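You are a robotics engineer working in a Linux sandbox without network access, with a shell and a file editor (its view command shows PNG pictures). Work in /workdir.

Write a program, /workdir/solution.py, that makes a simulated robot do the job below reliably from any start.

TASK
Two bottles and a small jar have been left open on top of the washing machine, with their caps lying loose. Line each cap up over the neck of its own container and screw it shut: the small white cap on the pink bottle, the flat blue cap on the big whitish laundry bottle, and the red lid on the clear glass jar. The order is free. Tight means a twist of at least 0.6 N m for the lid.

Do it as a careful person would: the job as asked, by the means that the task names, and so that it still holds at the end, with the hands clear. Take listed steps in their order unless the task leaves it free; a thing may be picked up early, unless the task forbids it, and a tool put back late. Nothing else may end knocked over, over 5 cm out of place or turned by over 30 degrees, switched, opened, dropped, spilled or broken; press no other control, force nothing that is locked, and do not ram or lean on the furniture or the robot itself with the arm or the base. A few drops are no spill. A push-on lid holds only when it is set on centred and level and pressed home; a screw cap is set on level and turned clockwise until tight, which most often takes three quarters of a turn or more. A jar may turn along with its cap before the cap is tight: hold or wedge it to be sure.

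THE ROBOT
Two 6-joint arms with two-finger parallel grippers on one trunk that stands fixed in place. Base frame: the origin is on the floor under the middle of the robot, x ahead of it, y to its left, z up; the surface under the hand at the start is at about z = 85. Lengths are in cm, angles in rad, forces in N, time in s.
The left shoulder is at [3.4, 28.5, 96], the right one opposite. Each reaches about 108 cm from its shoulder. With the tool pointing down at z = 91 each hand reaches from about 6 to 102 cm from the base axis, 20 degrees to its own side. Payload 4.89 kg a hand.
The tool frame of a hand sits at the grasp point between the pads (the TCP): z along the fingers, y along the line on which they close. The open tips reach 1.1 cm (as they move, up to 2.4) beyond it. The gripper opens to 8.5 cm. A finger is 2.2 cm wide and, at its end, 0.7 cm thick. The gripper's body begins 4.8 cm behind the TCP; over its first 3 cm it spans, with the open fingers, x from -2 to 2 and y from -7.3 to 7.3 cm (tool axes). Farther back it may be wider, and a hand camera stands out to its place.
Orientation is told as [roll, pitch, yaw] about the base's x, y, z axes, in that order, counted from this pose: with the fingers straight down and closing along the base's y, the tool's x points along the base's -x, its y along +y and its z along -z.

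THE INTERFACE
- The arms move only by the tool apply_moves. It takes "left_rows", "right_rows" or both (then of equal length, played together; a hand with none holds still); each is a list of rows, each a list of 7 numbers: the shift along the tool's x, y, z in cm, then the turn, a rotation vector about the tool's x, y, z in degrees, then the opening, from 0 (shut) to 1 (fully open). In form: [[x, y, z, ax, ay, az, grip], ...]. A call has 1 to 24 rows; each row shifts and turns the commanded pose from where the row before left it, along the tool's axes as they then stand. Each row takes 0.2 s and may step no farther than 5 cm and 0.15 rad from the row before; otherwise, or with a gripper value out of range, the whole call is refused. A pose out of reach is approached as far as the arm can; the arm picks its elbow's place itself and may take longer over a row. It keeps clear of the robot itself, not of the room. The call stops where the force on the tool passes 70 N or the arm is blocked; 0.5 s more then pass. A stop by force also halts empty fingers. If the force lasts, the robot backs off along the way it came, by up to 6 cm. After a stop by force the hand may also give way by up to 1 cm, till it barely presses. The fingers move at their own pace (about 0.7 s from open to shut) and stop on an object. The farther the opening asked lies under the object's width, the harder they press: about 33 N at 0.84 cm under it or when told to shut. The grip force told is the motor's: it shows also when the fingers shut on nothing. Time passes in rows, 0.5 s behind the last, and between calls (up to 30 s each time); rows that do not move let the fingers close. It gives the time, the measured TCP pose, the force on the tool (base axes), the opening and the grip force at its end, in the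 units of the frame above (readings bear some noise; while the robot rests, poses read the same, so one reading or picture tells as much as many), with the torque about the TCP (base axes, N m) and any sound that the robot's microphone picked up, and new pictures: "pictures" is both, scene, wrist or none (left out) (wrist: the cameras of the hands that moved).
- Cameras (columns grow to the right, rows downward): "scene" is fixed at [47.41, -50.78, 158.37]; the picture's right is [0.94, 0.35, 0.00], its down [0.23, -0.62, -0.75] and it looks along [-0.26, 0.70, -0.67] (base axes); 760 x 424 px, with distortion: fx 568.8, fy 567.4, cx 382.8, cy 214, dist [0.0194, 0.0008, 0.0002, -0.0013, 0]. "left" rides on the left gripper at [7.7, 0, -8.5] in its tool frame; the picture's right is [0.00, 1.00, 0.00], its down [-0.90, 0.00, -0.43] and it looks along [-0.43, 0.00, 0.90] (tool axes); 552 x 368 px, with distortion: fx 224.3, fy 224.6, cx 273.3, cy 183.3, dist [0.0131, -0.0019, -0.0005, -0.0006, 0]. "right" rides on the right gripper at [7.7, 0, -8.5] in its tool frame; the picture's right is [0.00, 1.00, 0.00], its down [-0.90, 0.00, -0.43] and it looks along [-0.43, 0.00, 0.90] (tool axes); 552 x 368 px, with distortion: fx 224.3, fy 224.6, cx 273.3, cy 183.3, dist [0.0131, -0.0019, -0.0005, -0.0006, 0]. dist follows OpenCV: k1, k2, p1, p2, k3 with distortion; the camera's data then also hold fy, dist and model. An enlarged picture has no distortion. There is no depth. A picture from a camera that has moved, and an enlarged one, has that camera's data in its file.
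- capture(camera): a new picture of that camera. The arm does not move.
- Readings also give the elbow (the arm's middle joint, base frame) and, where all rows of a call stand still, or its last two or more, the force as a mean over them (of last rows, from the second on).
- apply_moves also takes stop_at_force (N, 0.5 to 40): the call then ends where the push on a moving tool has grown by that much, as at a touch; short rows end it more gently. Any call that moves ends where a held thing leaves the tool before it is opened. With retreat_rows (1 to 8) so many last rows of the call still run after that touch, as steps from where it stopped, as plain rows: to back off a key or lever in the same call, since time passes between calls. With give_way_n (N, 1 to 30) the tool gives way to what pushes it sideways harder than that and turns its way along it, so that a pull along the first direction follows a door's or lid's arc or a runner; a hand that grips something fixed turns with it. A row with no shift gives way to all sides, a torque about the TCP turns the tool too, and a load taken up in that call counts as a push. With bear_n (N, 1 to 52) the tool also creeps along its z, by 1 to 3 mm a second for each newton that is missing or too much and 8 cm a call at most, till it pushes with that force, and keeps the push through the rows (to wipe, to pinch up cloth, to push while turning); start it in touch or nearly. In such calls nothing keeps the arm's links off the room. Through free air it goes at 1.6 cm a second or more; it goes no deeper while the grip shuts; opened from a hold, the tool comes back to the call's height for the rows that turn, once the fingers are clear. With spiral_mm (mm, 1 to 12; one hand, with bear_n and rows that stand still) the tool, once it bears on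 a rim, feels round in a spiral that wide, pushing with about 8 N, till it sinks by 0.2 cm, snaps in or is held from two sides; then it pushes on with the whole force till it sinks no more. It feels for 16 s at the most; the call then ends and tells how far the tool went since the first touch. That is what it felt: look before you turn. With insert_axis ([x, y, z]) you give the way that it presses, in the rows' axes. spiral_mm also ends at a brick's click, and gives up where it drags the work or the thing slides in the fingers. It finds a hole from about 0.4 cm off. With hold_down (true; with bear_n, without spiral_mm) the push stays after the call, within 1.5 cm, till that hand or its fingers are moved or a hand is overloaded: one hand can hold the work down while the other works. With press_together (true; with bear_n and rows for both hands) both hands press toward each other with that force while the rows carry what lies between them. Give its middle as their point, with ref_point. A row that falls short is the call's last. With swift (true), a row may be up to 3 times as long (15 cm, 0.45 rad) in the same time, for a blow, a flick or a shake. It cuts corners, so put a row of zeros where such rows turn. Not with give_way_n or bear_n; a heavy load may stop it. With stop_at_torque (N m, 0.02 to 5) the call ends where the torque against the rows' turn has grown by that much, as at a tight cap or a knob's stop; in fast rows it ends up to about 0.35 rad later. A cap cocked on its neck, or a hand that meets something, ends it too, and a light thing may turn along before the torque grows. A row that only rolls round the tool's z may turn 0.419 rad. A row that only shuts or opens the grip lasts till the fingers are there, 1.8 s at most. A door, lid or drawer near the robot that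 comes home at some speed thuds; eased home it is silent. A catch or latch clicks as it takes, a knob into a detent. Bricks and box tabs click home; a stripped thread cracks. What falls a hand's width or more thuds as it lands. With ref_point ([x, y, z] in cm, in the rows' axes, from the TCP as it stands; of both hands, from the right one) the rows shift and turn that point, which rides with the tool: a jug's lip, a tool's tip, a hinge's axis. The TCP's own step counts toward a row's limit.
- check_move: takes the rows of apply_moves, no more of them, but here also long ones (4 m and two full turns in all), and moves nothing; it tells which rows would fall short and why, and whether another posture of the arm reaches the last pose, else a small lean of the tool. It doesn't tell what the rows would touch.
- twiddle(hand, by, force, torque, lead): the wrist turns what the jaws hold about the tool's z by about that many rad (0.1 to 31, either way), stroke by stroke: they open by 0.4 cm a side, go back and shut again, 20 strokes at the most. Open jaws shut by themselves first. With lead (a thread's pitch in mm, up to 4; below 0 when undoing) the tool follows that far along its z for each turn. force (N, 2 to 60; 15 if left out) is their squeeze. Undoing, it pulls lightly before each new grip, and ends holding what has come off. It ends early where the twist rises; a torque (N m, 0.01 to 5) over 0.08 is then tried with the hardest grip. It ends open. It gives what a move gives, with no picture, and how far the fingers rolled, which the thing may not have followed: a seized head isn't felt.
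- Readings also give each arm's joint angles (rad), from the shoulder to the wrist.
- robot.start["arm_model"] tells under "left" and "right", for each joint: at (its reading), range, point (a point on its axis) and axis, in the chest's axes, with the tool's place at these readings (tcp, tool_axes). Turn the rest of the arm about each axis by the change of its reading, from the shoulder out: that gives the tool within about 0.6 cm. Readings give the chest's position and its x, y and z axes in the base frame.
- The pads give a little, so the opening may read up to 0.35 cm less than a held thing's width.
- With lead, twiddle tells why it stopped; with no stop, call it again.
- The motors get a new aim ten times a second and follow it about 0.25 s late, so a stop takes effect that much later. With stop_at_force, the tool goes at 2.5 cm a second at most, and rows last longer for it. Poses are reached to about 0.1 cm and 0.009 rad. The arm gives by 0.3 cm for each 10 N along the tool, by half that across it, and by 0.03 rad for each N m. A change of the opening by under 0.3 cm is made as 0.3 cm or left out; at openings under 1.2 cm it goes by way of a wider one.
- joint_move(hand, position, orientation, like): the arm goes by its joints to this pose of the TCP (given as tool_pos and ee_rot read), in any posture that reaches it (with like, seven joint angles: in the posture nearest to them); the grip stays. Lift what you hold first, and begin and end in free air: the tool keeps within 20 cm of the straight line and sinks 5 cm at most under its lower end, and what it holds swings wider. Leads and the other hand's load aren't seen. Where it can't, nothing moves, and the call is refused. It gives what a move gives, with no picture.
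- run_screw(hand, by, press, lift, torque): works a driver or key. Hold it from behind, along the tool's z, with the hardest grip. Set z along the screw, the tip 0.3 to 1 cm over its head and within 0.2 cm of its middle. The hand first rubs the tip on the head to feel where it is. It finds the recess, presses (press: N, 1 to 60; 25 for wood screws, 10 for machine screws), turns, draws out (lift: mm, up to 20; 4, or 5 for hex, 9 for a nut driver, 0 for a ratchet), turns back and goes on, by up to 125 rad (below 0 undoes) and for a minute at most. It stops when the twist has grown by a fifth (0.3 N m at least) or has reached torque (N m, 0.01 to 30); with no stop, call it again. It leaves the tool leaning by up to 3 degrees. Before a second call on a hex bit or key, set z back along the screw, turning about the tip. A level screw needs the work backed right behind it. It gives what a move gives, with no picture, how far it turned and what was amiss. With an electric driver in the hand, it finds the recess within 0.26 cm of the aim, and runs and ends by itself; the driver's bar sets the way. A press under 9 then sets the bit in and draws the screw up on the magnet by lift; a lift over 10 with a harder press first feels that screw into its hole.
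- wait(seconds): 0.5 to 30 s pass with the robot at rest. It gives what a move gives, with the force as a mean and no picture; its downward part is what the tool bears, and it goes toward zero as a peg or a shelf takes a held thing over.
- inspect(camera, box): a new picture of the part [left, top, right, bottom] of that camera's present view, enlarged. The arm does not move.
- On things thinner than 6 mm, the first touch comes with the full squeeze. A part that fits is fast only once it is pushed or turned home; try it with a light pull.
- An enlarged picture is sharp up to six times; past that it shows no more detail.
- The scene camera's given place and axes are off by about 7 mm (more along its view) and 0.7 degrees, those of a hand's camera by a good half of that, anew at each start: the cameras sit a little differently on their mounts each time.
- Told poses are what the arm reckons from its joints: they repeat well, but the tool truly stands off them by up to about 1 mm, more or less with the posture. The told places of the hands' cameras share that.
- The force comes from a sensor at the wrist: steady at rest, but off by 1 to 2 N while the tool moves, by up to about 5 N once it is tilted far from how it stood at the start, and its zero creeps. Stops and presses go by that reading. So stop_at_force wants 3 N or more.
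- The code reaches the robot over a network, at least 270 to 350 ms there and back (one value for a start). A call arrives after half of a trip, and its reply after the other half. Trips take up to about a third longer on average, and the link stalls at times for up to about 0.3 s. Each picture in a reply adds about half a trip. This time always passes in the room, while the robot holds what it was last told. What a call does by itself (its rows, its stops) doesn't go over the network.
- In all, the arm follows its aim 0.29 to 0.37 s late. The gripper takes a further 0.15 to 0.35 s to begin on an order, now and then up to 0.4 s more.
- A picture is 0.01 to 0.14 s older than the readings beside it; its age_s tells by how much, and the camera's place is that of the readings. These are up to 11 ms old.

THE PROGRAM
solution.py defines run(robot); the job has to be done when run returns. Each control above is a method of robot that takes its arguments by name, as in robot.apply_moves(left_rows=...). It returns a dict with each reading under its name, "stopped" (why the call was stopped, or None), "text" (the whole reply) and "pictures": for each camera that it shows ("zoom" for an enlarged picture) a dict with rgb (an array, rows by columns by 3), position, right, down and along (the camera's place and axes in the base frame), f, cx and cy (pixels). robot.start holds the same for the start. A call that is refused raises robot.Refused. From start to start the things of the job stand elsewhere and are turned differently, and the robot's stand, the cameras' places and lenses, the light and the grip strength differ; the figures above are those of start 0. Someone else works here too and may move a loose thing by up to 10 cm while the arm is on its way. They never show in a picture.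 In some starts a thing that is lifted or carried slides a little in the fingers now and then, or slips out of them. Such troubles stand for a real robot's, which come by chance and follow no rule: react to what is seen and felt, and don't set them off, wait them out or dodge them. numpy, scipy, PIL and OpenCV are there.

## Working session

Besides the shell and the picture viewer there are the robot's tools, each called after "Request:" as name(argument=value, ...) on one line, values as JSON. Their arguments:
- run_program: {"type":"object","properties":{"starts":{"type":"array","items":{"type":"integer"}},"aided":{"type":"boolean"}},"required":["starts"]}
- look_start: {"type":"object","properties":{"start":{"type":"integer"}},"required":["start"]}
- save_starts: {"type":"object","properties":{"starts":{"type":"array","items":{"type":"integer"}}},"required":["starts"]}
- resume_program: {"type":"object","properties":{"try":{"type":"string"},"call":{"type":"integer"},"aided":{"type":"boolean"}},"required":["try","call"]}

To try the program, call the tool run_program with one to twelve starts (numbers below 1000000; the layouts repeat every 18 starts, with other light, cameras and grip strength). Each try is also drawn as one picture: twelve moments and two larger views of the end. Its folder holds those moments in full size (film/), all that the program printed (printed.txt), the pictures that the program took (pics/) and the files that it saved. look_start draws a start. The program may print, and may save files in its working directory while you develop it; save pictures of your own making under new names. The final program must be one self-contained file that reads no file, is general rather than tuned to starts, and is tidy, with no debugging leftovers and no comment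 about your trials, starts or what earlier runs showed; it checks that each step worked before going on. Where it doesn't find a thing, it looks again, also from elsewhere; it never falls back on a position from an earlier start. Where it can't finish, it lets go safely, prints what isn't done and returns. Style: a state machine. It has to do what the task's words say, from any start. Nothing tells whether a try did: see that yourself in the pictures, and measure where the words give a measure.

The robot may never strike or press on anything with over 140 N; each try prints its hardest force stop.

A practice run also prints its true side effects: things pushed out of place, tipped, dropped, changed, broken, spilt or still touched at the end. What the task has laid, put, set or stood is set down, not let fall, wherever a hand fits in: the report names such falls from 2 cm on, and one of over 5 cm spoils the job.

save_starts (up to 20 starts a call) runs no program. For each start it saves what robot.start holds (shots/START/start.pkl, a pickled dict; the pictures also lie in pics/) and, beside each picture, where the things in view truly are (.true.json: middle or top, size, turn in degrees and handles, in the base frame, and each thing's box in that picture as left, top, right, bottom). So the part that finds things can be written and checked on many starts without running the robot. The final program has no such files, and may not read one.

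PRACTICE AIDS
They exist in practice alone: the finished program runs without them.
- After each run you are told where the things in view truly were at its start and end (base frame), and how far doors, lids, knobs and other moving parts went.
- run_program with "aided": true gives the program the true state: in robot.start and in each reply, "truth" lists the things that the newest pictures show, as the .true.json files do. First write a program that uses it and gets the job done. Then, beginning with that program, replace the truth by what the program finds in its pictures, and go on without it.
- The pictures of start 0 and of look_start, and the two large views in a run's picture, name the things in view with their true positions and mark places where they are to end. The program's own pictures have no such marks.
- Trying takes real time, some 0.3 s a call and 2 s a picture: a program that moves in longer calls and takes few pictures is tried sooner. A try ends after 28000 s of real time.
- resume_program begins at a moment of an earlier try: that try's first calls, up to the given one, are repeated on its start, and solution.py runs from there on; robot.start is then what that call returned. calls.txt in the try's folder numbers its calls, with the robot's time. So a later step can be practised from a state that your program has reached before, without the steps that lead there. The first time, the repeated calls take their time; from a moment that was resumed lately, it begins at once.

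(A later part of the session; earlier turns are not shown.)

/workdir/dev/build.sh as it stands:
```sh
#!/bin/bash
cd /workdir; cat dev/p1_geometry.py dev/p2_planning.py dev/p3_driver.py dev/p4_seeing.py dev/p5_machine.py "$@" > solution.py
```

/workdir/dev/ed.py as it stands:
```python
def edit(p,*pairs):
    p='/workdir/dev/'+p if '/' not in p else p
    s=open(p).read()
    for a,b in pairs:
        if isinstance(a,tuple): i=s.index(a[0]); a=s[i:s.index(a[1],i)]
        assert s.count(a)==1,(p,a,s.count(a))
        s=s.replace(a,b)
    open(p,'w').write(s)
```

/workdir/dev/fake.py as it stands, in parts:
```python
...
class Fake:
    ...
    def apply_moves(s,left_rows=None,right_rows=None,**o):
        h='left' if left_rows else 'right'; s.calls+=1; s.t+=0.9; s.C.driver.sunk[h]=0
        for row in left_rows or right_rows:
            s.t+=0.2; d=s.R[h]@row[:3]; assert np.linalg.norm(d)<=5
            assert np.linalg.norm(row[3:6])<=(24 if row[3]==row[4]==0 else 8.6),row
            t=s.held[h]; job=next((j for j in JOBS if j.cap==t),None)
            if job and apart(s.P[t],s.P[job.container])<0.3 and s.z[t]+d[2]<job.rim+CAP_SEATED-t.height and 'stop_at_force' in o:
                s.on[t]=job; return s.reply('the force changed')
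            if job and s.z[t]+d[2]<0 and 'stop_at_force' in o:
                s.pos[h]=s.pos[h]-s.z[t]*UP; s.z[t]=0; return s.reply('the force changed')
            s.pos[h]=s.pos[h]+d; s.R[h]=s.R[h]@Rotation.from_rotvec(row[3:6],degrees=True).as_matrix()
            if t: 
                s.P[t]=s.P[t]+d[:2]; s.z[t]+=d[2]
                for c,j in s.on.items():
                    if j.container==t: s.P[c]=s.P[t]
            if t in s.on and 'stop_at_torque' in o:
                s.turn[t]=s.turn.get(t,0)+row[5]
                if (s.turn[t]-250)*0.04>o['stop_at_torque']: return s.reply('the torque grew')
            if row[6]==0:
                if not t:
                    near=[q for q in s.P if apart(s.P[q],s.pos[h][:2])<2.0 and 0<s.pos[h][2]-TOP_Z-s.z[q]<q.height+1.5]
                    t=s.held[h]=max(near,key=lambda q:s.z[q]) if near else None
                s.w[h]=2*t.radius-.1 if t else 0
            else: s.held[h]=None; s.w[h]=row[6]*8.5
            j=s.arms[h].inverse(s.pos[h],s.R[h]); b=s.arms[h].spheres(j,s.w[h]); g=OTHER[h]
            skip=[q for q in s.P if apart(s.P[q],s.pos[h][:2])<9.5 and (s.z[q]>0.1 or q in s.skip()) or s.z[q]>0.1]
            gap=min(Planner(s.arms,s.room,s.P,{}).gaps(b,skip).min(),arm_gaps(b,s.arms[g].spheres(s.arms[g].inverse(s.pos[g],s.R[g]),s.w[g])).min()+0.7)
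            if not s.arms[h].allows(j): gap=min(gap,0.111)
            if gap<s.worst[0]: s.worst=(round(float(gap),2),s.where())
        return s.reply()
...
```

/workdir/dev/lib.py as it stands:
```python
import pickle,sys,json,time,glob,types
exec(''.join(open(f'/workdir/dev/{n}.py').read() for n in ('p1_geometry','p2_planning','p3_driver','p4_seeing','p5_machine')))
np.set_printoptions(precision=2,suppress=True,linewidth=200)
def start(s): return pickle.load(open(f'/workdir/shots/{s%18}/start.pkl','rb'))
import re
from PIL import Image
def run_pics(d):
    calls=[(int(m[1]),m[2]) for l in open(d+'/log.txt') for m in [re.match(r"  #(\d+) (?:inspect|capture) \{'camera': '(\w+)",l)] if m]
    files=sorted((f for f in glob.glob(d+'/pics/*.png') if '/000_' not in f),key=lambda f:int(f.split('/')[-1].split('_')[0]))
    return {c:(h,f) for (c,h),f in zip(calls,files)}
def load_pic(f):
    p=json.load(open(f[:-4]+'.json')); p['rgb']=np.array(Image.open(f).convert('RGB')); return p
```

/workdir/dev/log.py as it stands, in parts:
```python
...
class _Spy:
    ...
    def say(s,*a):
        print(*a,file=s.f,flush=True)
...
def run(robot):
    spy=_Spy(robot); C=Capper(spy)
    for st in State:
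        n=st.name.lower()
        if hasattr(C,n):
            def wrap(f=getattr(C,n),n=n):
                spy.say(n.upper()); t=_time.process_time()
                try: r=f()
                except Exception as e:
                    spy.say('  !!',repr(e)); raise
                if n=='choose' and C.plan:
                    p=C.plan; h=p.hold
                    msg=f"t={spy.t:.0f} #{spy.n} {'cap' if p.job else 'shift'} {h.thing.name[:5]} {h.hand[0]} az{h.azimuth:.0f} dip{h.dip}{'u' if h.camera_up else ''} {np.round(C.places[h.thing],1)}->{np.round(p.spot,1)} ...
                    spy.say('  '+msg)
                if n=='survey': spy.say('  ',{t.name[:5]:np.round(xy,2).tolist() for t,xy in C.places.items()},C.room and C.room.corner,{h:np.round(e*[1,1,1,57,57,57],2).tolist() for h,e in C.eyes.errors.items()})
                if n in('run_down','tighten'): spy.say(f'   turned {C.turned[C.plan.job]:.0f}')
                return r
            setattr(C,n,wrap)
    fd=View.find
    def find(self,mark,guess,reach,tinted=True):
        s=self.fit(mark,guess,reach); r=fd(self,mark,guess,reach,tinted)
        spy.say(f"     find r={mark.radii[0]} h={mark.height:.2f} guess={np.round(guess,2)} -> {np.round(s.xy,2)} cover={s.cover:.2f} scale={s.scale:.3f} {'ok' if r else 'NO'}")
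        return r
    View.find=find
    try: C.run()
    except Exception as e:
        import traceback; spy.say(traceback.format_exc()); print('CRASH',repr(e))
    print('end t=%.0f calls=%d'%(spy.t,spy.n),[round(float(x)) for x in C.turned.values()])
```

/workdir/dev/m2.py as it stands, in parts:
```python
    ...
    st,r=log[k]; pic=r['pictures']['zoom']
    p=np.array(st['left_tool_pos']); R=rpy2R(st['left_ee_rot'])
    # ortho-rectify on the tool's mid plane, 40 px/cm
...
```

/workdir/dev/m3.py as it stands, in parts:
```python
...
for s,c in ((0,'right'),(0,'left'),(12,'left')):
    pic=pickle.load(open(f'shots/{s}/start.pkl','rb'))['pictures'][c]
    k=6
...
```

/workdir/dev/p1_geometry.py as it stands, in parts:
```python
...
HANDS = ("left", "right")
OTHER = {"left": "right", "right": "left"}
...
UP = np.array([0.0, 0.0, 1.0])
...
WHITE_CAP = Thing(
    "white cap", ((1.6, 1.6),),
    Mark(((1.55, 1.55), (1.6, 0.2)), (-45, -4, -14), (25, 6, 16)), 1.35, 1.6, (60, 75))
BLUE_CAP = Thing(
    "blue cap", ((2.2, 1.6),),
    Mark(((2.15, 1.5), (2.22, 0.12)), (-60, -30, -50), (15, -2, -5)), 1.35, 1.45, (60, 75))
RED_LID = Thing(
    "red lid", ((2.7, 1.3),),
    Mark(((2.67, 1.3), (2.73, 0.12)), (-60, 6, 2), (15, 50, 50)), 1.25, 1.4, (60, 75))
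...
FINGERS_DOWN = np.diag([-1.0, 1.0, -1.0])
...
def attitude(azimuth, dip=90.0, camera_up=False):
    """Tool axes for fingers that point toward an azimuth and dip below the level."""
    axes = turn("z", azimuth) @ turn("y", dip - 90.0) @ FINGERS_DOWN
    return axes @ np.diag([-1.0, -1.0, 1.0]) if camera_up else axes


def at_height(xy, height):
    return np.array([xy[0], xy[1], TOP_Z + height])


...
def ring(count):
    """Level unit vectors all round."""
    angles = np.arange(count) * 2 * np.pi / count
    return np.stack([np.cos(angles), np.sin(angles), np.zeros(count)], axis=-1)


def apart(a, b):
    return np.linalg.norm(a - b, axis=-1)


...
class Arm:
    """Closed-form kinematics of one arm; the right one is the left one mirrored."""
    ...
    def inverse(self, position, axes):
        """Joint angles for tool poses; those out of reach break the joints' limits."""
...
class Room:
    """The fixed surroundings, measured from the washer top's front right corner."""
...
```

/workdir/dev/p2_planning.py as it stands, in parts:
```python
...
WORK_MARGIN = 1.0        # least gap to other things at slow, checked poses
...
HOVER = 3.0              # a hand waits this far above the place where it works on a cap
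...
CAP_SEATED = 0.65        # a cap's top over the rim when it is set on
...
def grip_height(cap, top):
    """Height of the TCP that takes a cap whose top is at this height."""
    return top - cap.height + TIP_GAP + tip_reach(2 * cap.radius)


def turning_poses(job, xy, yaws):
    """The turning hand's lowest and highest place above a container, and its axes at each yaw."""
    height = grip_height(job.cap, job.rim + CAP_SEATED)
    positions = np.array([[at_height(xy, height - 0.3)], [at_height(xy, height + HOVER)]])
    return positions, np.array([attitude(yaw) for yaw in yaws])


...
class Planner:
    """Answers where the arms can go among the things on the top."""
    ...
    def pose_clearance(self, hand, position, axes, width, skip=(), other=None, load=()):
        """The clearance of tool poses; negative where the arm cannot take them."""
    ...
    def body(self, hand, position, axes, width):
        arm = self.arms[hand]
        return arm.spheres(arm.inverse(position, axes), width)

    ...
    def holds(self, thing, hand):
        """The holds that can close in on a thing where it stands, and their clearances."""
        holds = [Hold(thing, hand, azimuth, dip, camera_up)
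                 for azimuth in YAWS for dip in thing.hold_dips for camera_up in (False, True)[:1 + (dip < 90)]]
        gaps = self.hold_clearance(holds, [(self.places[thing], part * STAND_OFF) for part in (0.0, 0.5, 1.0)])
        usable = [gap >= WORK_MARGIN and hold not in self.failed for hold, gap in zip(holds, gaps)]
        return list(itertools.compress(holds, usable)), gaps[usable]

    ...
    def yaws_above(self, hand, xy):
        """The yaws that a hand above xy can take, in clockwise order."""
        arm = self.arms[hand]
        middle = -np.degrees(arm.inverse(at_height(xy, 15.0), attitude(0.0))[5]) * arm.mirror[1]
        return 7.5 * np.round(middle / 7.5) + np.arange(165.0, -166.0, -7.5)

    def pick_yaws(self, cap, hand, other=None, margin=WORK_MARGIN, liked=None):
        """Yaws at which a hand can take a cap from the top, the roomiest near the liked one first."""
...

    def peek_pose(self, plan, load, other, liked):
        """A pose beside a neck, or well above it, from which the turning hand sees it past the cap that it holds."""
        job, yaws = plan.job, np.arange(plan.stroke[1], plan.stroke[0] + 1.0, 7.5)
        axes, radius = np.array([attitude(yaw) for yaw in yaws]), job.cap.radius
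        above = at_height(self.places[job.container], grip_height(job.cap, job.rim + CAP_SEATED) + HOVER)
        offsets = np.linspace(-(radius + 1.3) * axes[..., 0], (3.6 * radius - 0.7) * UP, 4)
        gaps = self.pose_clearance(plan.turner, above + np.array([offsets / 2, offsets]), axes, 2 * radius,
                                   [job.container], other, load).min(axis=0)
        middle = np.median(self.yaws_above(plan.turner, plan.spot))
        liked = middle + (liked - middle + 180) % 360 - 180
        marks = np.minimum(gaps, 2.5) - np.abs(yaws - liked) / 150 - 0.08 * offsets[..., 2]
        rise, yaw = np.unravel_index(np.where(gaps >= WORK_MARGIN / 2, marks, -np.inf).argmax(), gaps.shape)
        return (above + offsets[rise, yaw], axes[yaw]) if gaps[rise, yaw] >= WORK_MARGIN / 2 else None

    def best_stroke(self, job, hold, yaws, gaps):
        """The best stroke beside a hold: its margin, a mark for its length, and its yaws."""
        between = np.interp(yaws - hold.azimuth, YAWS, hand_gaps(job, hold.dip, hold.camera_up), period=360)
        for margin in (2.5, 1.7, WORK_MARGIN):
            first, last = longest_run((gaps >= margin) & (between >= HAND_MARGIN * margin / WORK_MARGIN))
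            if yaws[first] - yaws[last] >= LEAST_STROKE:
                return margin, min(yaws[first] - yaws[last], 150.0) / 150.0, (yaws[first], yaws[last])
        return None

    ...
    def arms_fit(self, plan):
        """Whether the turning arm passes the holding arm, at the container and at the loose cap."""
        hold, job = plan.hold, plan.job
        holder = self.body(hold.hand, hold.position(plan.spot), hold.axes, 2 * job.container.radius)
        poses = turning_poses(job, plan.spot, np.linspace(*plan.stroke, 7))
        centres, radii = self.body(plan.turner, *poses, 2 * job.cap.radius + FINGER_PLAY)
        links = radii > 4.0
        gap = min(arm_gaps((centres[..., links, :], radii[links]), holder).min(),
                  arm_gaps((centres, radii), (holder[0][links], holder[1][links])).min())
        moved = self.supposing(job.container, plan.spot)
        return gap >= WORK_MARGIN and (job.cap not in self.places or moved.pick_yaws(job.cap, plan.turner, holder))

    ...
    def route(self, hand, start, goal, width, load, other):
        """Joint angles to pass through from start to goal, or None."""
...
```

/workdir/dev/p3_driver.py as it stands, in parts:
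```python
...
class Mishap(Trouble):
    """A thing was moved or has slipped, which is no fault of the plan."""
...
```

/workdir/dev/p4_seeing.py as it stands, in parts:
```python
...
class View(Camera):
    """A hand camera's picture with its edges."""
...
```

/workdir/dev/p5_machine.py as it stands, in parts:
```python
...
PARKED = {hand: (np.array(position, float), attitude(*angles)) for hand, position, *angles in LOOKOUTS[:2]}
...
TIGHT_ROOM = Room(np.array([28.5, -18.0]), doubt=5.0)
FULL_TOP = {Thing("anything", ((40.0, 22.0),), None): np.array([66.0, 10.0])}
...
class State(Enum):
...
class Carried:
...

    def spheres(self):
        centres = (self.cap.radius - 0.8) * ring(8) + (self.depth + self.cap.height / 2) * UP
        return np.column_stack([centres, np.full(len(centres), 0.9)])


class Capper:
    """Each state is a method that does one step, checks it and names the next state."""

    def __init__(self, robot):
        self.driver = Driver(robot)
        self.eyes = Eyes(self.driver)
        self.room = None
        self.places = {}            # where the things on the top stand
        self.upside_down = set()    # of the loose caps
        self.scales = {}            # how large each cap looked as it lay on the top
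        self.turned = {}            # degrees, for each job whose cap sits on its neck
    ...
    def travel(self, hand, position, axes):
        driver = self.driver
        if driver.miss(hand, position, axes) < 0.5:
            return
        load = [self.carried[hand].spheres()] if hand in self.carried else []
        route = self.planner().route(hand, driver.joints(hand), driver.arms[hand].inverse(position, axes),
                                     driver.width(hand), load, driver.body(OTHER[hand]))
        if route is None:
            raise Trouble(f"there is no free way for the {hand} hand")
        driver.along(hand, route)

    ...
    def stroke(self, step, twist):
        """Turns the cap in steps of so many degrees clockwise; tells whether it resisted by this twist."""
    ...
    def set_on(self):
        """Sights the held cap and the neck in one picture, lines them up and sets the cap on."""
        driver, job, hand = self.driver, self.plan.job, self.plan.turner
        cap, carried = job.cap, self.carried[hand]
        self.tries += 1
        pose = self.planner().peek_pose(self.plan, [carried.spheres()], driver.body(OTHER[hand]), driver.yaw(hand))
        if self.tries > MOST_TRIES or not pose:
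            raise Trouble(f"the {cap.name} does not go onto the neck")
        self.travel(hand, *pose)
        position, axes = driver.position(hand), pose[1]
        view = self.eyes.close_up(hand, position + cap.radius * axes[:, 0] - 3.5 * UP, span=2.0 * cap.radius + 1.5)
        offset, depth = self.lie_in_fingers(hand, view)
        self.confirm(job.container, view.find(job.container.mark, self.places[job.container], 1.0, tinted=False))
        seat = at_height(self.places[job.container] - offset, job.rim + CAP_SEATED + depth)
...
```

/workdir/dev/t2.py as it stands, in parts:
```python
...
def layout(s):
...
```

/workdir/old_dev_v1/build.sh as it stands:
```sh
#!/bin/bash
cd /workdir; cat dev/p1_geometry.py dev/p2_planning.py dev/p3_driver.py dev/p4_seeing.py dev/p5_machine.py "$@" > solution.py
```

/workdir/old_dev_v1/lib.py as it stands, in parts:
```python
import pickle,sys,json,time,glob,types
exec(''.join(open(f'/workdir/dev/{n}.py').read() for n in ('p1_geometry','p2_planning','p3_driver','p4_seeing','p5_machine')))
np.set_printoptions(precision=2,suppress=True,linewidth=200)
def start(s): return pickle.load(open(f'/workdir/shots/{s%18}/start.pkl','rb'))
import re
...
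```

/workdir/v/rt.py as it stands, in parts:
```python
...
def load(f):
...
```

```bash
cd /workdir; cat > v/e1.py <<'EOF'
exec(open('dev/ed.py').read())
edit('p2_planning.py',
(('    def peek_pose','    def best_stroke'),'''    def peek_pose(self, plan, other, margin, liked=0.0):
        """A pose beside a neck, or well above it, from which the turning hand sees it past the cap that it holds."""
        job, yaws = plan.job, np.arange(plan.stroke[1], plan.stroke[0] + 1.0, 7.5)
        axes, radius = np.array([attitude(yaw) for yaw in yaws]), job.cap.radius
        above = at_height(self.places[job.container], grip_height(job.cap, job.rim + CAP_SEATED) + HOVER)
        offsets = np.linspace(-(radius + 1.3) * axes[..., 0], (3.6 * radius - 0.7) * UP, 4)
        gaps = self.pose_clearance(plan.turner, above + np.array([offsets / 2, offsets]), axes, 2 * radius,
                                   [job.container], other, [cap_spheres(job.cap, grip_height(job.cap, 0.0))]).min(axis=0)
        middle = np.median(self.yaws_above(plan.turner, plan.spot))
        liked = middle + (liked - middle + 180) % 360 - 180
        marks = np.minimum(gaps, 2.5) - np.abs(yaws - liked) / 150 - 0.08 * offsets[..., 2]
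        rise, yaw = np.unravel_index(np.where(gaps >= margin, marks, -np.inf).argmax(), gaps.shape)
        return (above + offsets[rise, yaw], axes[yaw]) if gaps[rise, yaw] >= margin else None

'''),
('''        return gap >= WORK_MARGIN and (job.cap not in self.places or moved.pick_yaws(job.cap, plan.turner, holder))''',
'''        return (gap >= WORK_MARGIN and moved.peek_pose(plan, holder, WORK_MARGIN)
                and (job.cap not in self.places or moved.pick_yaws(job.cap, plan.turner, holder)))'''),
('''def turning_poses(''','''def cap_spheres(cap, depth):
    """A held cap whose near face lies this far beyond the TCP, as rows of x, y, z, radius in the tool frame."""
    centres = (cap.radius - 0.8) * ring(8) + (depth + cap.height / 2) * UP
    return np.column_stack([centres, np.full(len(centres), 0.9)])


def turning_poses('''),
)
edit('p5_machine.py',
(('''
    def spheres(self):''','''

class Capper'''),''),
('[self.carried[hand].spheres()] if hand in self.carried else []','[cap_spheres(self.carried[hand].cap, self.carried[hand].depth)] if hand in self.carried else []'),
('''        cap, carried = job.cap, self.carried[hand]
''','''        cap = job.cap
'''),
('peek_pose(self.plan, [carried.spheres()], driver.body(OTHER[hand]), driver.yaw(hand))','peek_pose(self.plan, driver.body(OTHER[hand]), WORK_MARGIN / 3, driver.yaw(hand))'),
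)
edit('fake.py',
("if gap<s.worst[0]: s.worst=(round(float(gap),2),s.where())",
"if gap<s.worst[0]: s.worst=(round(float(gap),2),s.where())+((h,s.pos[h].round(0),int(Planner(s.arms,s.room,s.P,{}).gaps(b,skip).argmin()),round(float(Planner(s.arms,s.room,{},{}).gaps(b).min()),1),s.C.room is None,s.calls) if gap<0.5 else ())"))
EOF
python3 v/e1.py; sed -n '/^class Carried/,/^class Capper/p' dev/p5_machine.py; export OMP_NUM_THREADS=1; (python3 dev/fake.py v 3 8 7 > v/o1.txt &  python3 dev/fake.py v 4 11 13 > v/o2.txt; wait; cat v/o1.txt v/o2.txt)
```

```text
class Carried:
    """A cap in a hand."""
    cap: Thing
    depth: float         # of its near face beyond the TCP
    source: np.ndarray   # where it was taken from


class Capper:
3 3 t=527 calls=212 pics=96 worst=(-1.11, 'survey', 'left', array([ 50.,  34., 121.]), 19, -1.1, True, 1) off=0.1 cpu=20 cal5345535 | CAP laun r az45 d20 [-10.3   3.8] s330 | CAP pink l az8 d20 [-4.2  3.5] s330 | shift pink r az-22 d40 [-7.  12.1] | shift jar r az-15 d41 [-16.9  -6.2] | CAP jar l az-150 d24u  s60 | shift jar r az-15 d41 [16.9  6.1] | shift pink r az-22 d40 [  6.9 -12. ]
8 3 t=642 calls=258 pics=128 worst=(1.18, 'run_down') off=0.1 cpu=52 cal4545535 | CAP laun r az-8 d20 [-3.  0.] s330 | CAP pink l az-30 d30 [-13.2   4.8] s330 | shift pink r az-52 d40 [-16.9   6.2] | shift laun l az-38 d30 [-6.6  2.4] | shift laun l az-38 d30 [-9.4  3.4] | shift jar l az-105 d65 [-13.2  -4.8] | CAP jar l az-135 d24u  s60 | shift jar l az-105 d65 [13.2  4.8] | shift pink r az-52 d40 [16.9 -6.1] | shift laun l az-75 d30 [16.  -5.8]
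7 3 t=525 calls=210 pics=96 worst=(1.13, 'tighten') off=0.1 cpu=40 cal5345535 | CAP laun l az-128 d10u [-2.8  1. ] s330 | CAP pink l az0 d30  s330 | shift pink l az60 d40 [-3.5  6.1] | shift jar l az38 d65 [-16.9  -6.2] | CAP jar l az-150 d24u  s60 | shift jar l az38 d65 [16.9  6.1] | shift pink l az60 d40 [ 3.4 -6. ]
4 3 t=483 calls=202 pics=88 worst=(-0.3, 'survey', 'left', array([ 51.,  33., 123.]), 19, -0.3, True, 1) off=0.1 cpu=16 cal4356543 | CAP laun r az-8 d20 [-8.4 -7.1] s330 | CAP pink l az8 d20  s330 | shift jar r az22 d65 [-21.6  -7.9] | CAP jar l az-165 d24u  s60 | shift jar r az22 d65 [21.6  7.9]
11 3 t=359 calls=151 pics=69 worst=(1.2, 'tighten') off=0.1 cpu=15 cal3355436 | CAP laun r az-8 d20  s330 | CAP pink l az0 d20  s330 | CAP jar l az-112 d24u [-7.5  2.7] s60
13 3 t=429 calls=177 pics=82 worst=(1.2, 'tighten') off=0.1 cpu=20 cal3465436 | CAP laun r az-8 d20 [-1.5  2.6] s330 | CAP pink l az-142 d20  s330 | shift jar l az38 d65 [-16.9  -6.2] | CAP jar l az-158 d24u  s60 | shift jar l az38 d65 [17.   6.2]
```

```bash
cd /workdir; cat > v/d2.py <<'EOF'
exec(open('dev/lib.py').read())
exec('NM='+open('dev/t2.py').read().split('NM=')[1].split("if __name__")[0])
for s in range(18):
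    st=start(s); P,c=layout(s); arms={h:Arm(h,st) for h in HANDS}; out=[]
    J={h:arms[h].inverse(np.array(st[h+'_tool_pos']),Rotation.from_euler('xyz',st[h+'_ee_rot']).as_matrix()@FINGERS_DOWN) for h in HANDS}
    true=Planner(arms,Room(c),P,{}); pl=Planner(arms,TIGHT_ROOM,FULL_TOP,{})
    for h in HANDS:
        b=arms[h].spheres(J[h],8.5); g=true.gaps(b)
        goal=arms[h].inverse(*PARKED[h]); r=pl.route(h,J[h],goal,8.5,[],arms[OTHER[h]].spheres(J[OTHER[h]],8.5))
        W=np.vstack([np.linspace(a,b_,40) for a,b_ in zip(r,r[1:])]); gg=true.gaps(arms[h].spheres(W,8.5)).min(axis=1)
        out.append(f"{h[0]} {np.round(st[h+'_tool_pos'])} start {g.min():.1f}#{g.argmin()} at{np.round(b[0][g.argmin()])} way {gg.min():.1f} n{len(r)}"); J[h]=goal
    print(s,c,*out)
EOF
OMP_NUM_THREADS=1 python3 v/d2.py
```

```text
0 [ 26. -18.] l [ 42.  21. 128.] start 7.5#8 at[ -1.  42. 138.] way 7.5 n2 r [ 38.  -6. 127.] start 15.8#63 at[ 43.  -7. 137.] way 10.3 n2
1 [ 26. -18.] l [ 54.  34. 121.] start 0.1#63 at[ 59.  33. 131.] way 0.1 n2 r [ 38.  -7. 128.] start 15.9#63 at[ 43.  -7. 137.] way 10.3 n2
2 [ 26. -18.] l [ 50.  26. 122.] start 4.5#99 at[ 54.  27. 132.] way 4.5 n2 r [ 46. -10. 121.] start 7.8#63 at[ 51. -11. 130.] way 7.8 n2
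3 [ 26. -23.] l [ 51.  36. 120.] start -1.9#19 at[ 38.  49. 144.] way -1.9 n2 r [ 45. -14. 121.] start 8.7#63 at[ 50. -15. 130.] way 8.7 n2
4 [ 26. -23.] l [ 52.  34. 123.] start -1.0#19 at[ 40.  48. 147.] way -1.0 n2 r [ 37. -10. 124.] start 16.7#63 at[ 42. -11. 134.] way 10.3 n2
5 [ 26. -18.] l [ 40.  25. 128.] start 7.8#8 at[ -5.  42. 137.] way 7.8 n2 r [ 38.  -8. 125.] start 16.1#63 at[ 43.  -9. 135.] way 10.3 n2
6 [ 26. -18.] l [ 41.  23. 129.] start 7.6#8 at[ -3.  42. 138.] way 7.6 n2 r [ 38.  -8. 122.] start 16.1#63 at[ 43.  -8. 131.] way 10.3 n2
7 [ 26. -23.] l [ 47.  31. 125.] start 1.9#19 at[ 36.  45. 149.] way 1.9 n2 r [ 38.  -7. 128.] start 16.0#63 at[ 43.  -8. 138.] way 10.3 n2
8 [ 26. -23.] l [ 52.  21. 120.] start 2.3#99 at[ 56.  22. 129.] way 2.3 n2 r [ 51. -23. 122.] start 3.0#63 at[ 56. -24. 131.] way 3.0 n2
9 [ 26. -18.] l [ 45.  34. 124.] start 4.4#19 at[ 33.  47. 149.] way 4.4 n2 r [ 47.  -8. 118.] start 7.4#63 at[ 51.  -9. 127.] way 7.4 n2
10 [ 26. -18.] l [ 49.  28. 120.] start 5.3#99 at[ 53.  28. 129.] way 5.3 n2 r [ 52. -21. 118.] start 2.0#99 at[ 57. -20. 127.] way 2.0 n2
11 [ 26. -18.] l [ 49.  27. 119.] start 5.0#99 at[ 54.  28. 128.] way 5.0 n2 r [ 45. -15. 124.] start 9.1#63 at[ 50. -16. 133.] way 9.1 n2
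12 [ 31. -13.] l [ 45.  47. 121.] start 1.0#19 at[ 29.  56. 145.] way 1.0 n2 r [ 39.  -2. 127.] start 19.6#6 at[ -0. -28. 138.] way 10.3 n2
13 [ 26. -18.] l [ 53.  20. 120.] start 1.6#99 at[ 57.  20. 129.] way 1.6 n2 r [ 36. -14. 127.] start 17.9#63 at[ 41. -15. 136.] way 10.3 n2
14 [ 26. -13.] l [ 48.  36. 119.] start 5.9#100 at[ 53.  37. 130.] way 5.9 n2 r [ 38.  -6. 124.] start 15.8#63 at[ 43.  -7. 133.] way 10.3 n2
15 [ 26. -13.] l [ 46.  32. 118.] start 8.0#99 at[ 51.  33. 128.] way 8.0 n2 r [ 38. -10. 123.] start 16.6#63 at[ 42. -10. 132.] way 10.3 n2
16 [ 26. -18.] l [ 41.  24. 129.] start 7.6#8 at[ -3.  42. 137.] way 7.6 n2 r [ 36. -13. 126.] start 17.7#63 at[ 41. -14. 135.] way 10.3 n2
17 [ 26. -18.] l [ 51.  22. 119.] start 2.7#100 at[ 56.  23. 130.] way 2.7 n2 r [ 45. -13. 122.] start 8.7#99 at[ 50. -12. 131.] way 8.7 n2
```

```bash
cd /workdir; python3 - <<'EOF'
import pickle
T={s:pickle.load(open(f'shots/{s}/start.pkl','rb'))['left_tool_pos'] for s in range(18)}
s=open('dev/log.py').read()
s=s.replace("    spy=_Spy(robot); C=Capper(spy)\n","    spy=_Spy(robot); C=Capper(spy)\n    if 'stage' in globals(): stage(C,spy)\n")
s=s.replace("    View.find=find\n","""    View.find=find
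    sh=View.shows_hollow
    def shows_hollow(self,s):
        r=sh(self,s); spy.say('     hollow',r); return r
    View.shows_hollow=shows_hollow
""")
open('dev/log.py','w').write(s)
open('dev/stage.py','w').write(f'''
_T={T}
STAGES={{6:'flip',7:'flip',9:'off',11:'off'}}
def stage(C,spy):
    lay=min(_T,key=lambda k:apart(np.array(_T[k]),np.array(spy.start['left_tool_pos']))); what=STAGES.get(lay); spy.say('layout',lay,what)
    global MOST_TROUBLES
    if what=='flip':
        MOST_TROUBLES=7
        todo={{WHITE_CAP,BLUE_CAP,RED_LID}}; C.upside_down=set(todo); ho=C.hover_over
        def hover_over(hand,cap,liked=None):
            r=ho(hand,cap,liked)
            if cap in todo: todo.remove(cap); return True
            return r
        C.hover_over=hover_over
    if what=='off':
        MOST_TROUBLES=7
        rd=C.run_down; n={{}}
        def run_down():
            j=C.plan.job; n[j]=n.get(j,0)+1; r=rd()
            if n[j]==1: return State.TAKE_OFF
            if n[j]==2: raise Mishap('staged')
            return r
        C.run_down=run_down
''')
EOF
dev/build.sh dev/log.py dev/stage.py; python3 -c "import solution"
```

```text
(no output)
```

Request:
run_program(starts=[6,7,9,11,13,14,16], aided=true)

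```text
start 6: the program ran to its end; ended at 1316 s after 738 calls; force stops 0; side effects: used towel was pushed out of place; picture: runs/017_start6/film.png
truly, at the start (base frame, cm): polish remover bottle middle [49.9, 26.8, 92.4], turned 146.0 degrees; laundry liquid bottle middle [59.4, -0.2, 94.9], turned 78.0 degrees; blend jar middle [52.2, 11.3, 88.0], turned 43.0 degrees; fabric rinse bottle middle [67.4, 30.8, 141.2], turned -91.0 degrees; wash powder box middle [67.9, 12.9, 140.5], turned -89.0 degrees; wash powder box middle [67.9, -5.6, 140.5], turned -89.0 degrees; lid middle [38.0, -1.8, 85.8], turned -90.0 degrees; lid middle [37.0, -14.8, 85.6], turned -90.0 degrees; lid middle [38.0, 13.2, 85.8], turned -90.0 degrees; hand towel middle [61.5, 58.3, 115.2], its own corners [[51.1, 57.0, 103.3], [72.0, 56.3, 104.3], [70.9, 60.2, 103.7], [50.6, 58.9, 104.8]], 8% lying open
truly, at the end (base frame, cm): polish remover bottle middle [49.7, 26.5, 92.4], turned 146.0 degrees; laundry liquid bottle middle [59.3, -0.3, 94.9], turned 78.0 degrees; blend jar middle [52.2, 11.2, 88.0], turned 44.0 degrees; lid middle [49.7, 26.5, 99.3], turned -13.0 degrees; fabric rinse bottle middle [67.4, 30.8, 141.2], turned -91.0 degrees; wash powder box middle [67.9, 12.9, 140.5], turned -89.0 degrees; lid middle [59.3, -0.3, 104.4], turned 72.0 degrees; hand towel middle [61.5, 58.3, 115.2], its own corners [[51.1, 57.0, 103.3], [72.0, 56.3, 104.3], [70.9, 60.2, 103.7], [50.6, 58.9, 104.8]], 8% lying open; used towel middle [53.7, -34.0, 85.3], its own corners [[35.3, -21.8, 85.3], [41.4, -51.4, 85.4], [71.0, -46.0, 85.3], [65.1, -16.3, 85.4]], 100% lying open; lid middle [52.2, 11.2, 90.7], turned 7.0 degrees; wash powder box middle [67.9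, -5.6, 140.5], turned -89.0 degrees
truly, parts that move: washing machine program dial turns from 0 (shut) to 315 (open) degrees: 0 at the start, 0 to 0 on the way, 0 at the end; washing machine soap drawer slides from 0 (shut) to 200 (open) mm: 0 at the start, 0 to 0 on the way, 0 at the end; tumble dryer water tank slides from 0 (shut) to 200 (open) mm: 0 at the start, 0 to 0 on the way, 0 at the end; tumble dryer program dial turns from 0 (shut) to 315 (open) degrees: 0 at the start, 0 to 0 on the way, 0 at the end; washing machine door turns from 0 (shut) to 130 (open) degrees: 0 at the start, 0 to 0 on the way, 0 at the end
fetch: the blue cap lies upside down
fetch: the white cap lies upside down
fetch: the red lid lies upside down
hold: the jar is not where it was
end t=1316 calls=738 [258, 272, 272]

start 7: the program ran to its end; ended at 1414 s after 776 calls; force stops 0; side effects: none; picture: runs/017_start7/film.png
truly, at the start (base frame, cm): polish remover bottle middle [47.2, 21.7, 92.4], turned -100.0 degrees; laundry liquid bottle middle [53.1, -1.7, 94.9], turned -73.0 degrees; blend jar middle [63.7, 18.6, 88.0], turned -84.0 degrees; fabric rinse bottle middle [67.4, 25.8, 141.2], turned -91.0 degrees; fabric rinse bottle middle [67.3, 36.6, 141.2], turned -91.0 degrees; hand towel middle [61.5, 53.3, 115.2], its own corners [[51.1, 52.0, 103.3], [72.0, 51.3, 104.3], [70.9, 55.2, 103.7], [50.6, 53.9, 104.8]], 8% lying open; fabric rinse bottle middle [67.5, 47.5, 141.2], turned -92.0 degrees; wash powder box middle [67.9, -10.6, 140.5], turned -89.0 degrees; wash powder box middle [67.9, 7.9, 140.5], turned -89.0 degrees; stain soak bottle middle [66.7, -27.8, 139.7], turned -82.0 degrees; lid middle [38.0, 16.3, 85.8], turned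 -90.0 degrees; lid middle [37.0, -11.7, 85.6], turned -90.0 degrees; lid middle [38.0, 1.3, 85.8], turned -90.0 degrees; stain soak bottle middle [66.9, -37.8, 139.7], turned -85.0 degrees
truly, at the end (base frame, cm): polish remover bottle middle [46.9, 21.8, 92.4], turned -104.0 degrees; laundry liquid bottle middle [53.1, -1.7, 94.9], turned -77.0 degrees; blend jar middle [63.7, 18.6, 88.0], turned -84.0 degrees; lid middle [46.9, 21.8, 99.4], turned 5.0 degrees; fabric rinse bottle middle [67.4, 25.8, 141.2], turned -91.0 degrees; fabric rinse bottle middle [67.3, 36.6, 141.2], turned -91.0 degrees; stain soak bottle middle [66.7, -27.8, 139.7], turned -82.0 degrees; wash powder box middle [67.9, 7.9, 140.5], turned -89.0 degrees; stain soak bottle middle [66.9, -37.8, 139.7], turned -85.0 degrees; fabric rinse bottle middle [67.5, 47.5, 141.2], turned -92.0 degrees; hand towel middle [61.5, 53.3, 115.2], its own corners [[51.1, 52.0, 103.3], [72.0, 51.3, 104.3], [70.9, 55.2, 103.7], [50.6, 53.9, 104.8]], 8% lying open; lid middle [53.1, -1.7, 104.4], turned 10.0 degrees; stain soak bottle middle [66.5, -48.6, 139.7], turned -79.0 degrees; wash powder box middle [67.9, -10.6, 140.5], turned -89.0 degrees
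truly, parts that move: washing machine program dial turns from 0 (shut) to 315 (open) degrees: 0 at the start, 0 to 0 on the way, 0 at the end; washing machine soap drawer slides from 0 (shut) to 200 (open) mm: 0 at the start, 0 to 0 on the way, 0 at the end; tumble dryer water tank slides from 0 (shut) to 200 (open) mm: 0 at the start, 0 to 0 on the way, 0 at the end; washing machine door turns from 0 (shut) to 130 (open) degrees: 0 at the start, 0 to 0 on the way, 0 at the end
turn_over: the right hand did not get to its place (stopped in row 2 (right hand): the arm was blocked (forearm on something outside); the commanded pose is now the measured one)
turn_over: the right hand did not get to its place (stopped in row 2 (right hand): the arm was blocked (forearm on something outside); the commanded pose is now the measured one)
fetch: the blue cap lies upside down
turn_over: the right hand did not get to its place (stopped in row 5 (right hand): the arm was blocked; the commanded pose is now the measured one)
hold: there is no free way for the left hand
hold: the pink bottle is not where it was
Not done: the red lid is not screwed tight on the jar.
end t=1408 calls=776 [260, 292]

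start 9: the program ran to its end; ended at 804 s after 435 calls; force stops 0; side effects: none; picture: runs/017_start9/film.png
truly, at the start (base frame, cm): polish remover bottle middle [46.0, 28.7, 92.4], turned 45.0 degrees; laundry liquid bottle middle [47.1, -2.8, 94.9], turned -78.0 degrees; blend jar middle [49.8, 10.4, 88.0], turned -92.0 degrees; fabric rinse bottle middle [67.4, 30.8, 141.2], turned -91.0 degrees; wash powder box middle [67.9, -5.6, 140.5], turned -89.0 degrees; hand towel middle [61.5, 58.3, 115.2], its own corners [[51.1, 57.0, 103.3], [72.0, 56.3, 104.3], [70.9, 60.2, 103.7], [50.6, 58.9, 104.8]], 8% lying open; stain soak bottle middle [66.7, -22.8, 139.7], turned -82.0 degrees; lid middle [38.0, -3.1, 85.8], turned -90.0 degrees; lid middle [37.0, -16.1, 85.6], turned -90.0 degrees; wash powder box middle [67.9, 12.9, 140.5], turned -89.0 degrees; stain soak bottle middle [66.9, -32.8, 139.7], turned -85.0 degrees; dosing cup middle [70.0, -8.0, 88.0], turned -90.0 degrees; lid middle [38.0, 11.9, 85.8], turned -90.0 degrees; washing machine plug middle [83.8, -12.0, 97.0], turned -90.0 degrees
truly, at the end (base frame, cm): polish remover bottle middle [45.8, 28.8, 92.4], turned 35.0 degrees; laundry liquid bottle middle [46.5, -2.8, 94.9], turned -84.0 degrees; blend jar middle [49.4, 10.7, 88.0], turned -100.0 degrees; lid middle [45.8, 28.8, 99.3], turned 169.0 degrees; fabric rinse bottle middle [67.4, 30.8, 141.2], turned -91.0 degrees; wash powder box middle [67.9, 12.9, 140.5], turned -89.0 degrees; lid middle [46.5, -2.8, 104.4], turned -173.0 degrees; stain soak bottle middle [66.9, -32.8, 139.7], turned -85.0 degrees; stain soak bottle middle [66.7, -22.8, 139.7], turned -82.0 degrees; hand towel middle [61.5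, 58.3, 115.2], its own corners [[51.1, 57.0, 103.3], [72.0, 56.3, 104.3], [70.9, 60.2, 103.7], [50.6, 58.9, 104.8]], 8% lying open; lid middle [49.4, 10.7, 90.7], turned 40.0 degrees; used towel middle [49.1, -49.1, 85.3], its own corners [[32.2, -34.7, 85.3], [34.6, -64.8, 85.4], [65.0, -63.0, 85.3], [62.5, -32.8, 85.4]], 100% lying open; wash powder box middle [67.9, -5.6, 140.5], turned -89.0 degrees
truly, parts that move: washing machine program dial turns from 0 (shut) to 315 (open) degrees: 0 at the start, 0 to 0 on the way, 0 at the end; washing machine soap drawer slides from 0 (shut) to 200 (open) mm: 0 at the start, 0 to 0 on the way, 0 at the end; tumble dryer water tank slides from 0 (shut) to 200 (open) mm: 0 at the start, 0 to 0 on the way, 0 at the end; tumble dryer program dial turns from 0 (shut) to 315 (open) degrees: 0 at the start, 0 to 0 on the way, 0 at the end; washing machine door turns from 0 (shut) to 130 (open) degrees: 0 at the start, 0 to 0 on the way, 0 at the end
The blue cap does not run true on its thread.
run_down: staged
The red lid does not run true on its thread.
run_down: staged
The white cap does not run true on its thread.
run_down: staged
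end t=799 calls=435 [261, 272, 287]

start 11: the program ran to its end; ended at 995 s after 533 calls; force stops 0; side effects: none; picture: runs/017_start11/film.png
truly, at the start (base frame, cm): polish remover bottle middle [45.6, 18.8, 92.4], turned -72.0 degrees; laundry liquid bottle middle [49.5, -13.5, 94.9], turned 124.0 degrees; blend jar middle [60.6, 2.7, 88.0], turned 15.0 degrees; stain soak bottle middle [66.7, -22.8, 139.7], turned -82.0 degrees; hand towel middle [61.5, 58.3, 115.2], its own corners [[51.1, 57.0, 103.3], [72.0, 56.3, 104.3], [70.9, 60.2, 103.7], [50.6, 58.9, 104.8]], 8% lying open; lid middle [38.0, 13.6, 85.8], turned -90.0 degrees; lid middle [37.0, -14.4, 85.6], turned -90.0 degrees; lid middle [38.0, -1.4, 85.8], turned -90.0 degrees; dosing cup middle [70.0, -8.0, 88.0], turned -90.0 degrees; washing machine soap drawer middle [33.7, 30.5, 77.0], slid to 0.0 (shut 0.0, open 20.0)
truly, at the end (base frame, cm): polish remover bottle middle [45.6, 18.8, 92.4], turned -75.0 degrees; laundry liquid bottle middle [50.7, -14.3, 94.9], turned 112.0 degrees; blend jar middle [53.9, 7.0, 88.0], turned 14.0 degrees; lid middle [50.7, -14.3, 104.4], turned -98.0 degrees; lid middle [45.6, 18.8, 99.3], turned 152.0 degrees; wash powder box middle [67.9, 12.9, 140.5], turned -89.0 degrees; stain soak bottle middle [66.9, -32.8, 139.7], turned -85.0 degrees; stain soak bottle middle [66.7, -22.8, 139.7], turned -82.0 degrees; hand towel middle [61.5, 58.3, 115.2], its own corners [[51.1, 57.0, 103.3], [72.0, 56.3, 104.3], [70.9, 60.2, 103.7], [50.6, 58.9, 104.8]], 8% lying open; used towel middle [49.1, -49.1, 85.3], its own corners [[32.2, -34.7, 85.3], [34.6, -64.8, 85.4], [65.0, -63.0, 85.3], [62.5, -32.8, 85.4]], 100% lying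 open; lid middle [53.9, 7.0, 90.7], turned 65.0 degrees; wash powder box middle [67.9, -5.6, 140.5], turned -89.0 degrees
truly, parts that move: washing machine soap drawer slides from 0 (shut) to 200 (open) mm: 0 at the start, 0 to 0 on the way, 0 at the end; tumble dryer water tank slides from 0 (shut) to 200 (open) mm: 0 at the start, 0 to 0 on the way, 0 at the end; washing machine start button slides from 0 (shut) to 2 (open) mm: -0 at the start, -0 to -0 on the way, -0 at the end; washing machine power button slides from 0 (shut) to 2 (open) mm: -0 at the start, -0 to -0 on the way, -0 at the end; washing machine program dial turns from 0 (shut) to 315 (open) degrees: 0 at the start, 0 to 0 on the way, 0 at the end; washing machine door turns from 0 (shut) to 130 (open) degrees: 0 at the start, 0 to 0 on the way, 0 at the end; tumble dryer program dial turns from 0 (shut) to 315 (open) degrees: 0 at the start, 0 to 0 on the way, 0 at the end
set_on: the laundry bottle is not where it was
The blue cap does not run true on its thread.
run_down: staged
The white cap does not run true on its thread.
set_on: the white cap does not lie level in the fingers
run_down: staged
hold: the jar is not where it was
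The red lid does not run true on its thread.
run_down: staged
end t=990 calls=533 [259, 272, 271]

start 13: the program ran to its end; ended at 526 s after 270 calls; force stops 0; side effects: none; picture: runs/017_start13/film.png
truly, at the start (base frame, cm): polish remover bottle middle [47.6, 15.9, 92.4], turned -170.0 degrees; laundry liquid bottle middle [52.9, -13.1, 94.9], turned 96.0 degrees; blend jar middle [62.1, 7.4, 88.0], turned 53.0 degrees; wash powder box middle [67.9, 12.9, 140.5], turned -89.0 degrees; fabric rinse bottle middle [67.4, 30.8, 141.2], turned -91.0 degrees; fabric rinse bottle middle [67.3, 41.6, 141.2], turned -91.0 degrees; stain soak bottle middle [66.7, -22.8, 139.7], turned -82.0 degrees; wash powder box middle [67.9, -5.6, 140.5], turned -89.0 degrees; lid middle [38.0, 13.2, 85.8], turned -90.0 degrees; stain soak bottle middle [66.9, -32.8, 139.7], turned -85.0 degrees; hand towel middle [61.5, 58.3, 115.2], its own corners [[51.1, 57.0, 103.3], [72.0, 56.3, 104.3], [70.9, 60.2, 103.7], [50.6, 58.9, 104.8]], 8% lying open; fabric rinse bottle middle [67.4, 52.5, 141.2], turned -92.0 degrees; lid middle [37.0, -14.8, 85.6], turned -90.0 degrees; lid middle [38.0, -1.8, 85.8], turned -90.0 degrees; stain soak bottle middle [66.5, -43.6, 139.7], turned -79.0 degrees
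truly, at the end (base frame, cm): polish remover bottle middle [47.5, 16.0, 92.4], turned -171.0 degrees; laundry liquid bottle middle [52.9, -12.9, 94.9], turned 97.0 degrees; blend jar middle [62.1, 7.5, 88.0], turned 53.0 degrees; lid middle [52.9, -12.9, 104.4], turned -54.0 degrees; fabric rinse bottle middle [67.4, 30.8, 141.2], turned -91.0 degrees; lid middle [47.5, 16.0, 99.3], turned -2.0 degrees; wash powder box middle [67.9, 12.9, 140.5], turned -89.0 degrees; fabric rinse bottle middle [67.3, 41.6, 141.2], turned -91.0 degrees; stain soak bottle middle [66.9, -32.8, 139.7], turned -85.0 degrees; stain soak bottle middle [66.7, -22.8, 139.7], turned -82.0 degrees; stain soak bottle middle [66.5, -43.6, 139.7], turned -79.0 degrees; fabric rinse bottle middle [67.4, 52.5, 141.2], turned -92.0 degrees; hand towel middle [61.5, 58.3, 115.2], its own corners [[51.1, 57.0, 103.3], [72.0, 56.3, 104.3], [70.9, 60.2, 103.7], [50.6, 58.9, 104.8]], 8% lying open; used towel middle [49.1, -49.1, 85.3], its own corners [[32.2, -34.7, 85.3], [34.6, -64.8, 85.4], [65.0, -63.0, 85.3], [62.5, -32.8, 85.4]], 100% lying open; wash powder box middle [67.9, -5.6, 140.5], turned -89.0 degrees
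truly, parts that move: tumble dryer water tank slides from 0 (shut) to 200 (open) mm: 0 at the start, 0 to 0 on the way, 0 at the end; washing machine program dial turns from 0 (shut) to 315 (open) degrees: 0 at the start, 0 to 0 on the way, 0 at the end; washing machine soap drawer slides from 0 (shut) to 200 (open) mm: 0 at the start, 0 to 0 on the way, 0 at the end; tumble dryer program dial turns from 0 (shut) to 315 (open) degrees: 0 at the start, 0 to 0 on the way, 0 at the end
let_go: there is no free way for the left hand
end t=521 calls=270 [260, 272, 324]

start 14: the program ran to its end; ended at 778 s after 432 calls; force stops 0; side effects: detergent/cap on the floor; picture: runs/017_start14/film.png
truly, at the start (base frame, cm): polish remover bottle middle [54.4, 31.5, 92.4], turned 40.0 degrees; laundry liquid bottle middle [59.5, -3.5, 94.9], turned 148.0 degrees; blend jar middle [55.7, 20.8, 88.0], turned -33.0 degrees; fabric rinse bottle middle [67.4, 35.8, 141.2], turned -91.0 degrees; hand towel middle [61.5, 63.3, 115.2], its own corners [[51.1, 62.0, 103.3], [72.0, 61.3, 104.3], [70.9, 65.2, 103.7], [50.6, 63.9, 104.8]], 8% lying open; stain soak bottle middle [66.7, -17.8, 139.7], turned -82.0 degrees; wash powder box middle [67.9, -0.6, 140.5], turned -89.0 degrees; wash powder box middle [67.9, 17.9, 140.5], turned -89.0 degrees; lid middle [47.8, 23.0, 85.8], turned -90.0 degrees; stain soak bottle middle [66.9, -27.8, 139.7], turned -85.0 degrees; lid middle [46.8, -5.0, 85.6], turned -90.0 degrees; lid middle [47.8, 8.0, 85.8], turned -90.0 degrees; washing machine soap drawer middle [33.7, 35.5, 77.0], slid to 0.0 (shut 0.0, open 20.0)
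truly, at the end (base frame, cm): polish remover bottle middle [54.5, 31.5, 92.4], turned 40.0 degrees; laundry liquid bottle middle [57.2, 6.9, 94.9], turned 88.0 degrees; blend jar middle [55.7, 20.7, 88.0], turned -36.0 degrees; fabric rinse bottle middle [67.4, 35.8, 141.2], turned -91.0 degrees; wash powder box middle [67.9, 17.9, 140.5], turned -89.0 degrees; lid middle [54.5, 31.5, 99.3], turned 0.0 degrees; stain soak bottle middle [66.9, -27.8, 139.7], turned -85.0 degrees; stain soak bottle middle [66.7, -17.8, 139.7], turned -82.0 degrees; wash powder box middle [67.9, -0.6, 140.5], turned -89.0 degrees; lid middle [55.7, 20.7, 90.7], turned -4.0 degrees; used towel middle [49.1, -44.1, 85.3], its own corners [[32.2, -29.7, 85.3], [34.6, -59.8, 85.4], [65.0, -58.0, 85.3], [62.5, -27.8, 85.4]], 100% lying open; hand towel middle [61.5, 63.3, 115.2], its own corners [[51.1, 62.0, 103.3], [72.0, 61.3, 104.3], [70.9, 65.2, 103.7], [50.6, 63.9, 104.8]], 8% lying open
truly, parts that move: washing machine soap drawer slides from 0 (shut) to 200 (open) mm: 0 at the start, 0 to 0 on the way, 0 at the end; washing machine program dial turns from 0 (shut) to 315 (open) degrees: 0 at the start, 0 to 0 on the way, 0 at the end
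run_down: the left hand closed to 3.49 cm, not on the blue cap
The laundry bottle is not to be seen.
The laundry bottle is not to be seen.
The laundry bottle is not to be seen.
The laundry bottle is not to be seen.
The laundry bottle is not to be seen.
Not done: the blue cap is not screwed tight on the laundry bottle.
end t=778 calls=432 [0, 273, 273]

start 16: the program ran to its end; ended at 550 s after 311 calls; force stops 0; side effects: none; picture: runs/017_start16/film.png
truly, at the start (base frame, cm): polish remover bottle middle [63.3, 22.5, 92.4], turned -56.0 degrees; laundry liquid bottle middle [56.4, -11.7, 94.9], turned 58.0 degrees; blend jar middle [61.7, 10.5, 88.0], turned -156.0 degrees; fabric rinse bottle middle [67.4, 30.8, 141.2], turned -91.0 degrees; wash powder box middle [67.9, 12.9, 140.5], turned -89.0 degrees; fabric rinse bottle middle [67.3, 41.6, 141.2], turned -91.0 degrees; stain soak bottle middle [66.7, -22.8, 139.7], turned -82.0 degrees; wash powder box middle [67.9, -5.6, 140.5], turned -89.0 degrees; stain soak bottle middle [66.9, -32.8, 139.7], turned -85.0 degrees; fabric rinse bottle middle [67.4, 52.5, 141.2], turned -92.0 degrees; lid middle [44.0, -10.0, 85.6], turned -90.0 degrees; hand towel middle [61.5, 58.3, 115.2], its own corners [[51.1, 57.0, 103.3], [72.0, 56.3, 104.3], [70.9, 60.2, 103.7], [50.6, 58.9, 104.8]], 8% lying open; lid middle [45.0, 18.0, 85.8], turned -90.0 degrees; lid middle [45.0, 3.0, 85.8], turned -90.0 degrees; stain soak bottle middle [66.5, -43.6, 139.7], turned -79.0 degrees
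truly, at the end (base frame, cm): polish remover bottle middle [63.3, 22.5, 92.4], turned -55.0 degrees; laundry liquid bottle middle [56.4, -11.7, 94.9], turned 65.0 degrees; blend jar middle [62.0, 10.6, 88.0], turned -158.0 degrees; fabric rinse bottle middle [67.4, 30.8, 141.2], turned -91.0 degrees; lid middle [56.4, -11.7, 104.4], turned -47.0 degrees; wash powder box middle [67.9, 12.9, 140.5], turned -89.0 degrees; fabric rinse bottle middle [67.3, 41.6, 141.2], turned -91.0 degrees; stain soak bottle middle [66.9, -32.8, 139.7], turned -85.0 degrees; stain soak bottle middle [66.7, -22.8, 139.7], turned -82.0 degrees; lid middle [63.3, 22.5, 99.4], turned 53.0 degrees; stain soak bottle middle [66.5, -43.6, 139.7], turned -79.0 degrees; fabric rinse bottle middle [67.4, 52.5, 141.2], turned -92.0 degrees; hand towel middle [61.5, 58.3, 115.2], its own corners [[51.1, 57.0, 103.3], [72.0, 56.3, 104.3], [70.9, 60.2, 103.7], [50.6, 58.9, 104.8]], 8% lying open; used towel middle [49.1, -49.1, 85.3], its own corners [[32.2, -34.7, 85.3], [34.6, -64.8, 85.4], [65.0, -63.0, 85.3], [62.5, -32.8, 85.4]], 100% lying open; wash powder box middle [67.9, -5.6, 140.5], turned -89.0 degrees
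truly, parts that move: washing machine program dial turns from 0 (shut) to 315 (open) degrees: 0 at the start, 0 to 0 on the way, 0 at the end; washing machine soap drawer slides from 0 (shut) to 200 (open) mm: 0 at the start, 0 to 0 on the way, 0 at the end; tumble dryer water tank slides from 0 (shut) to 200 (open) mm: 0 at the start, 0 to 0 on the way, 0 at the end; tumble dryer program dial turns from 0 (shut) to 315 (open) degrees: 0 at the start, 0 to 0 on the way, 0 at the end
end t=545 calls=311 [257, 273, 272]
```

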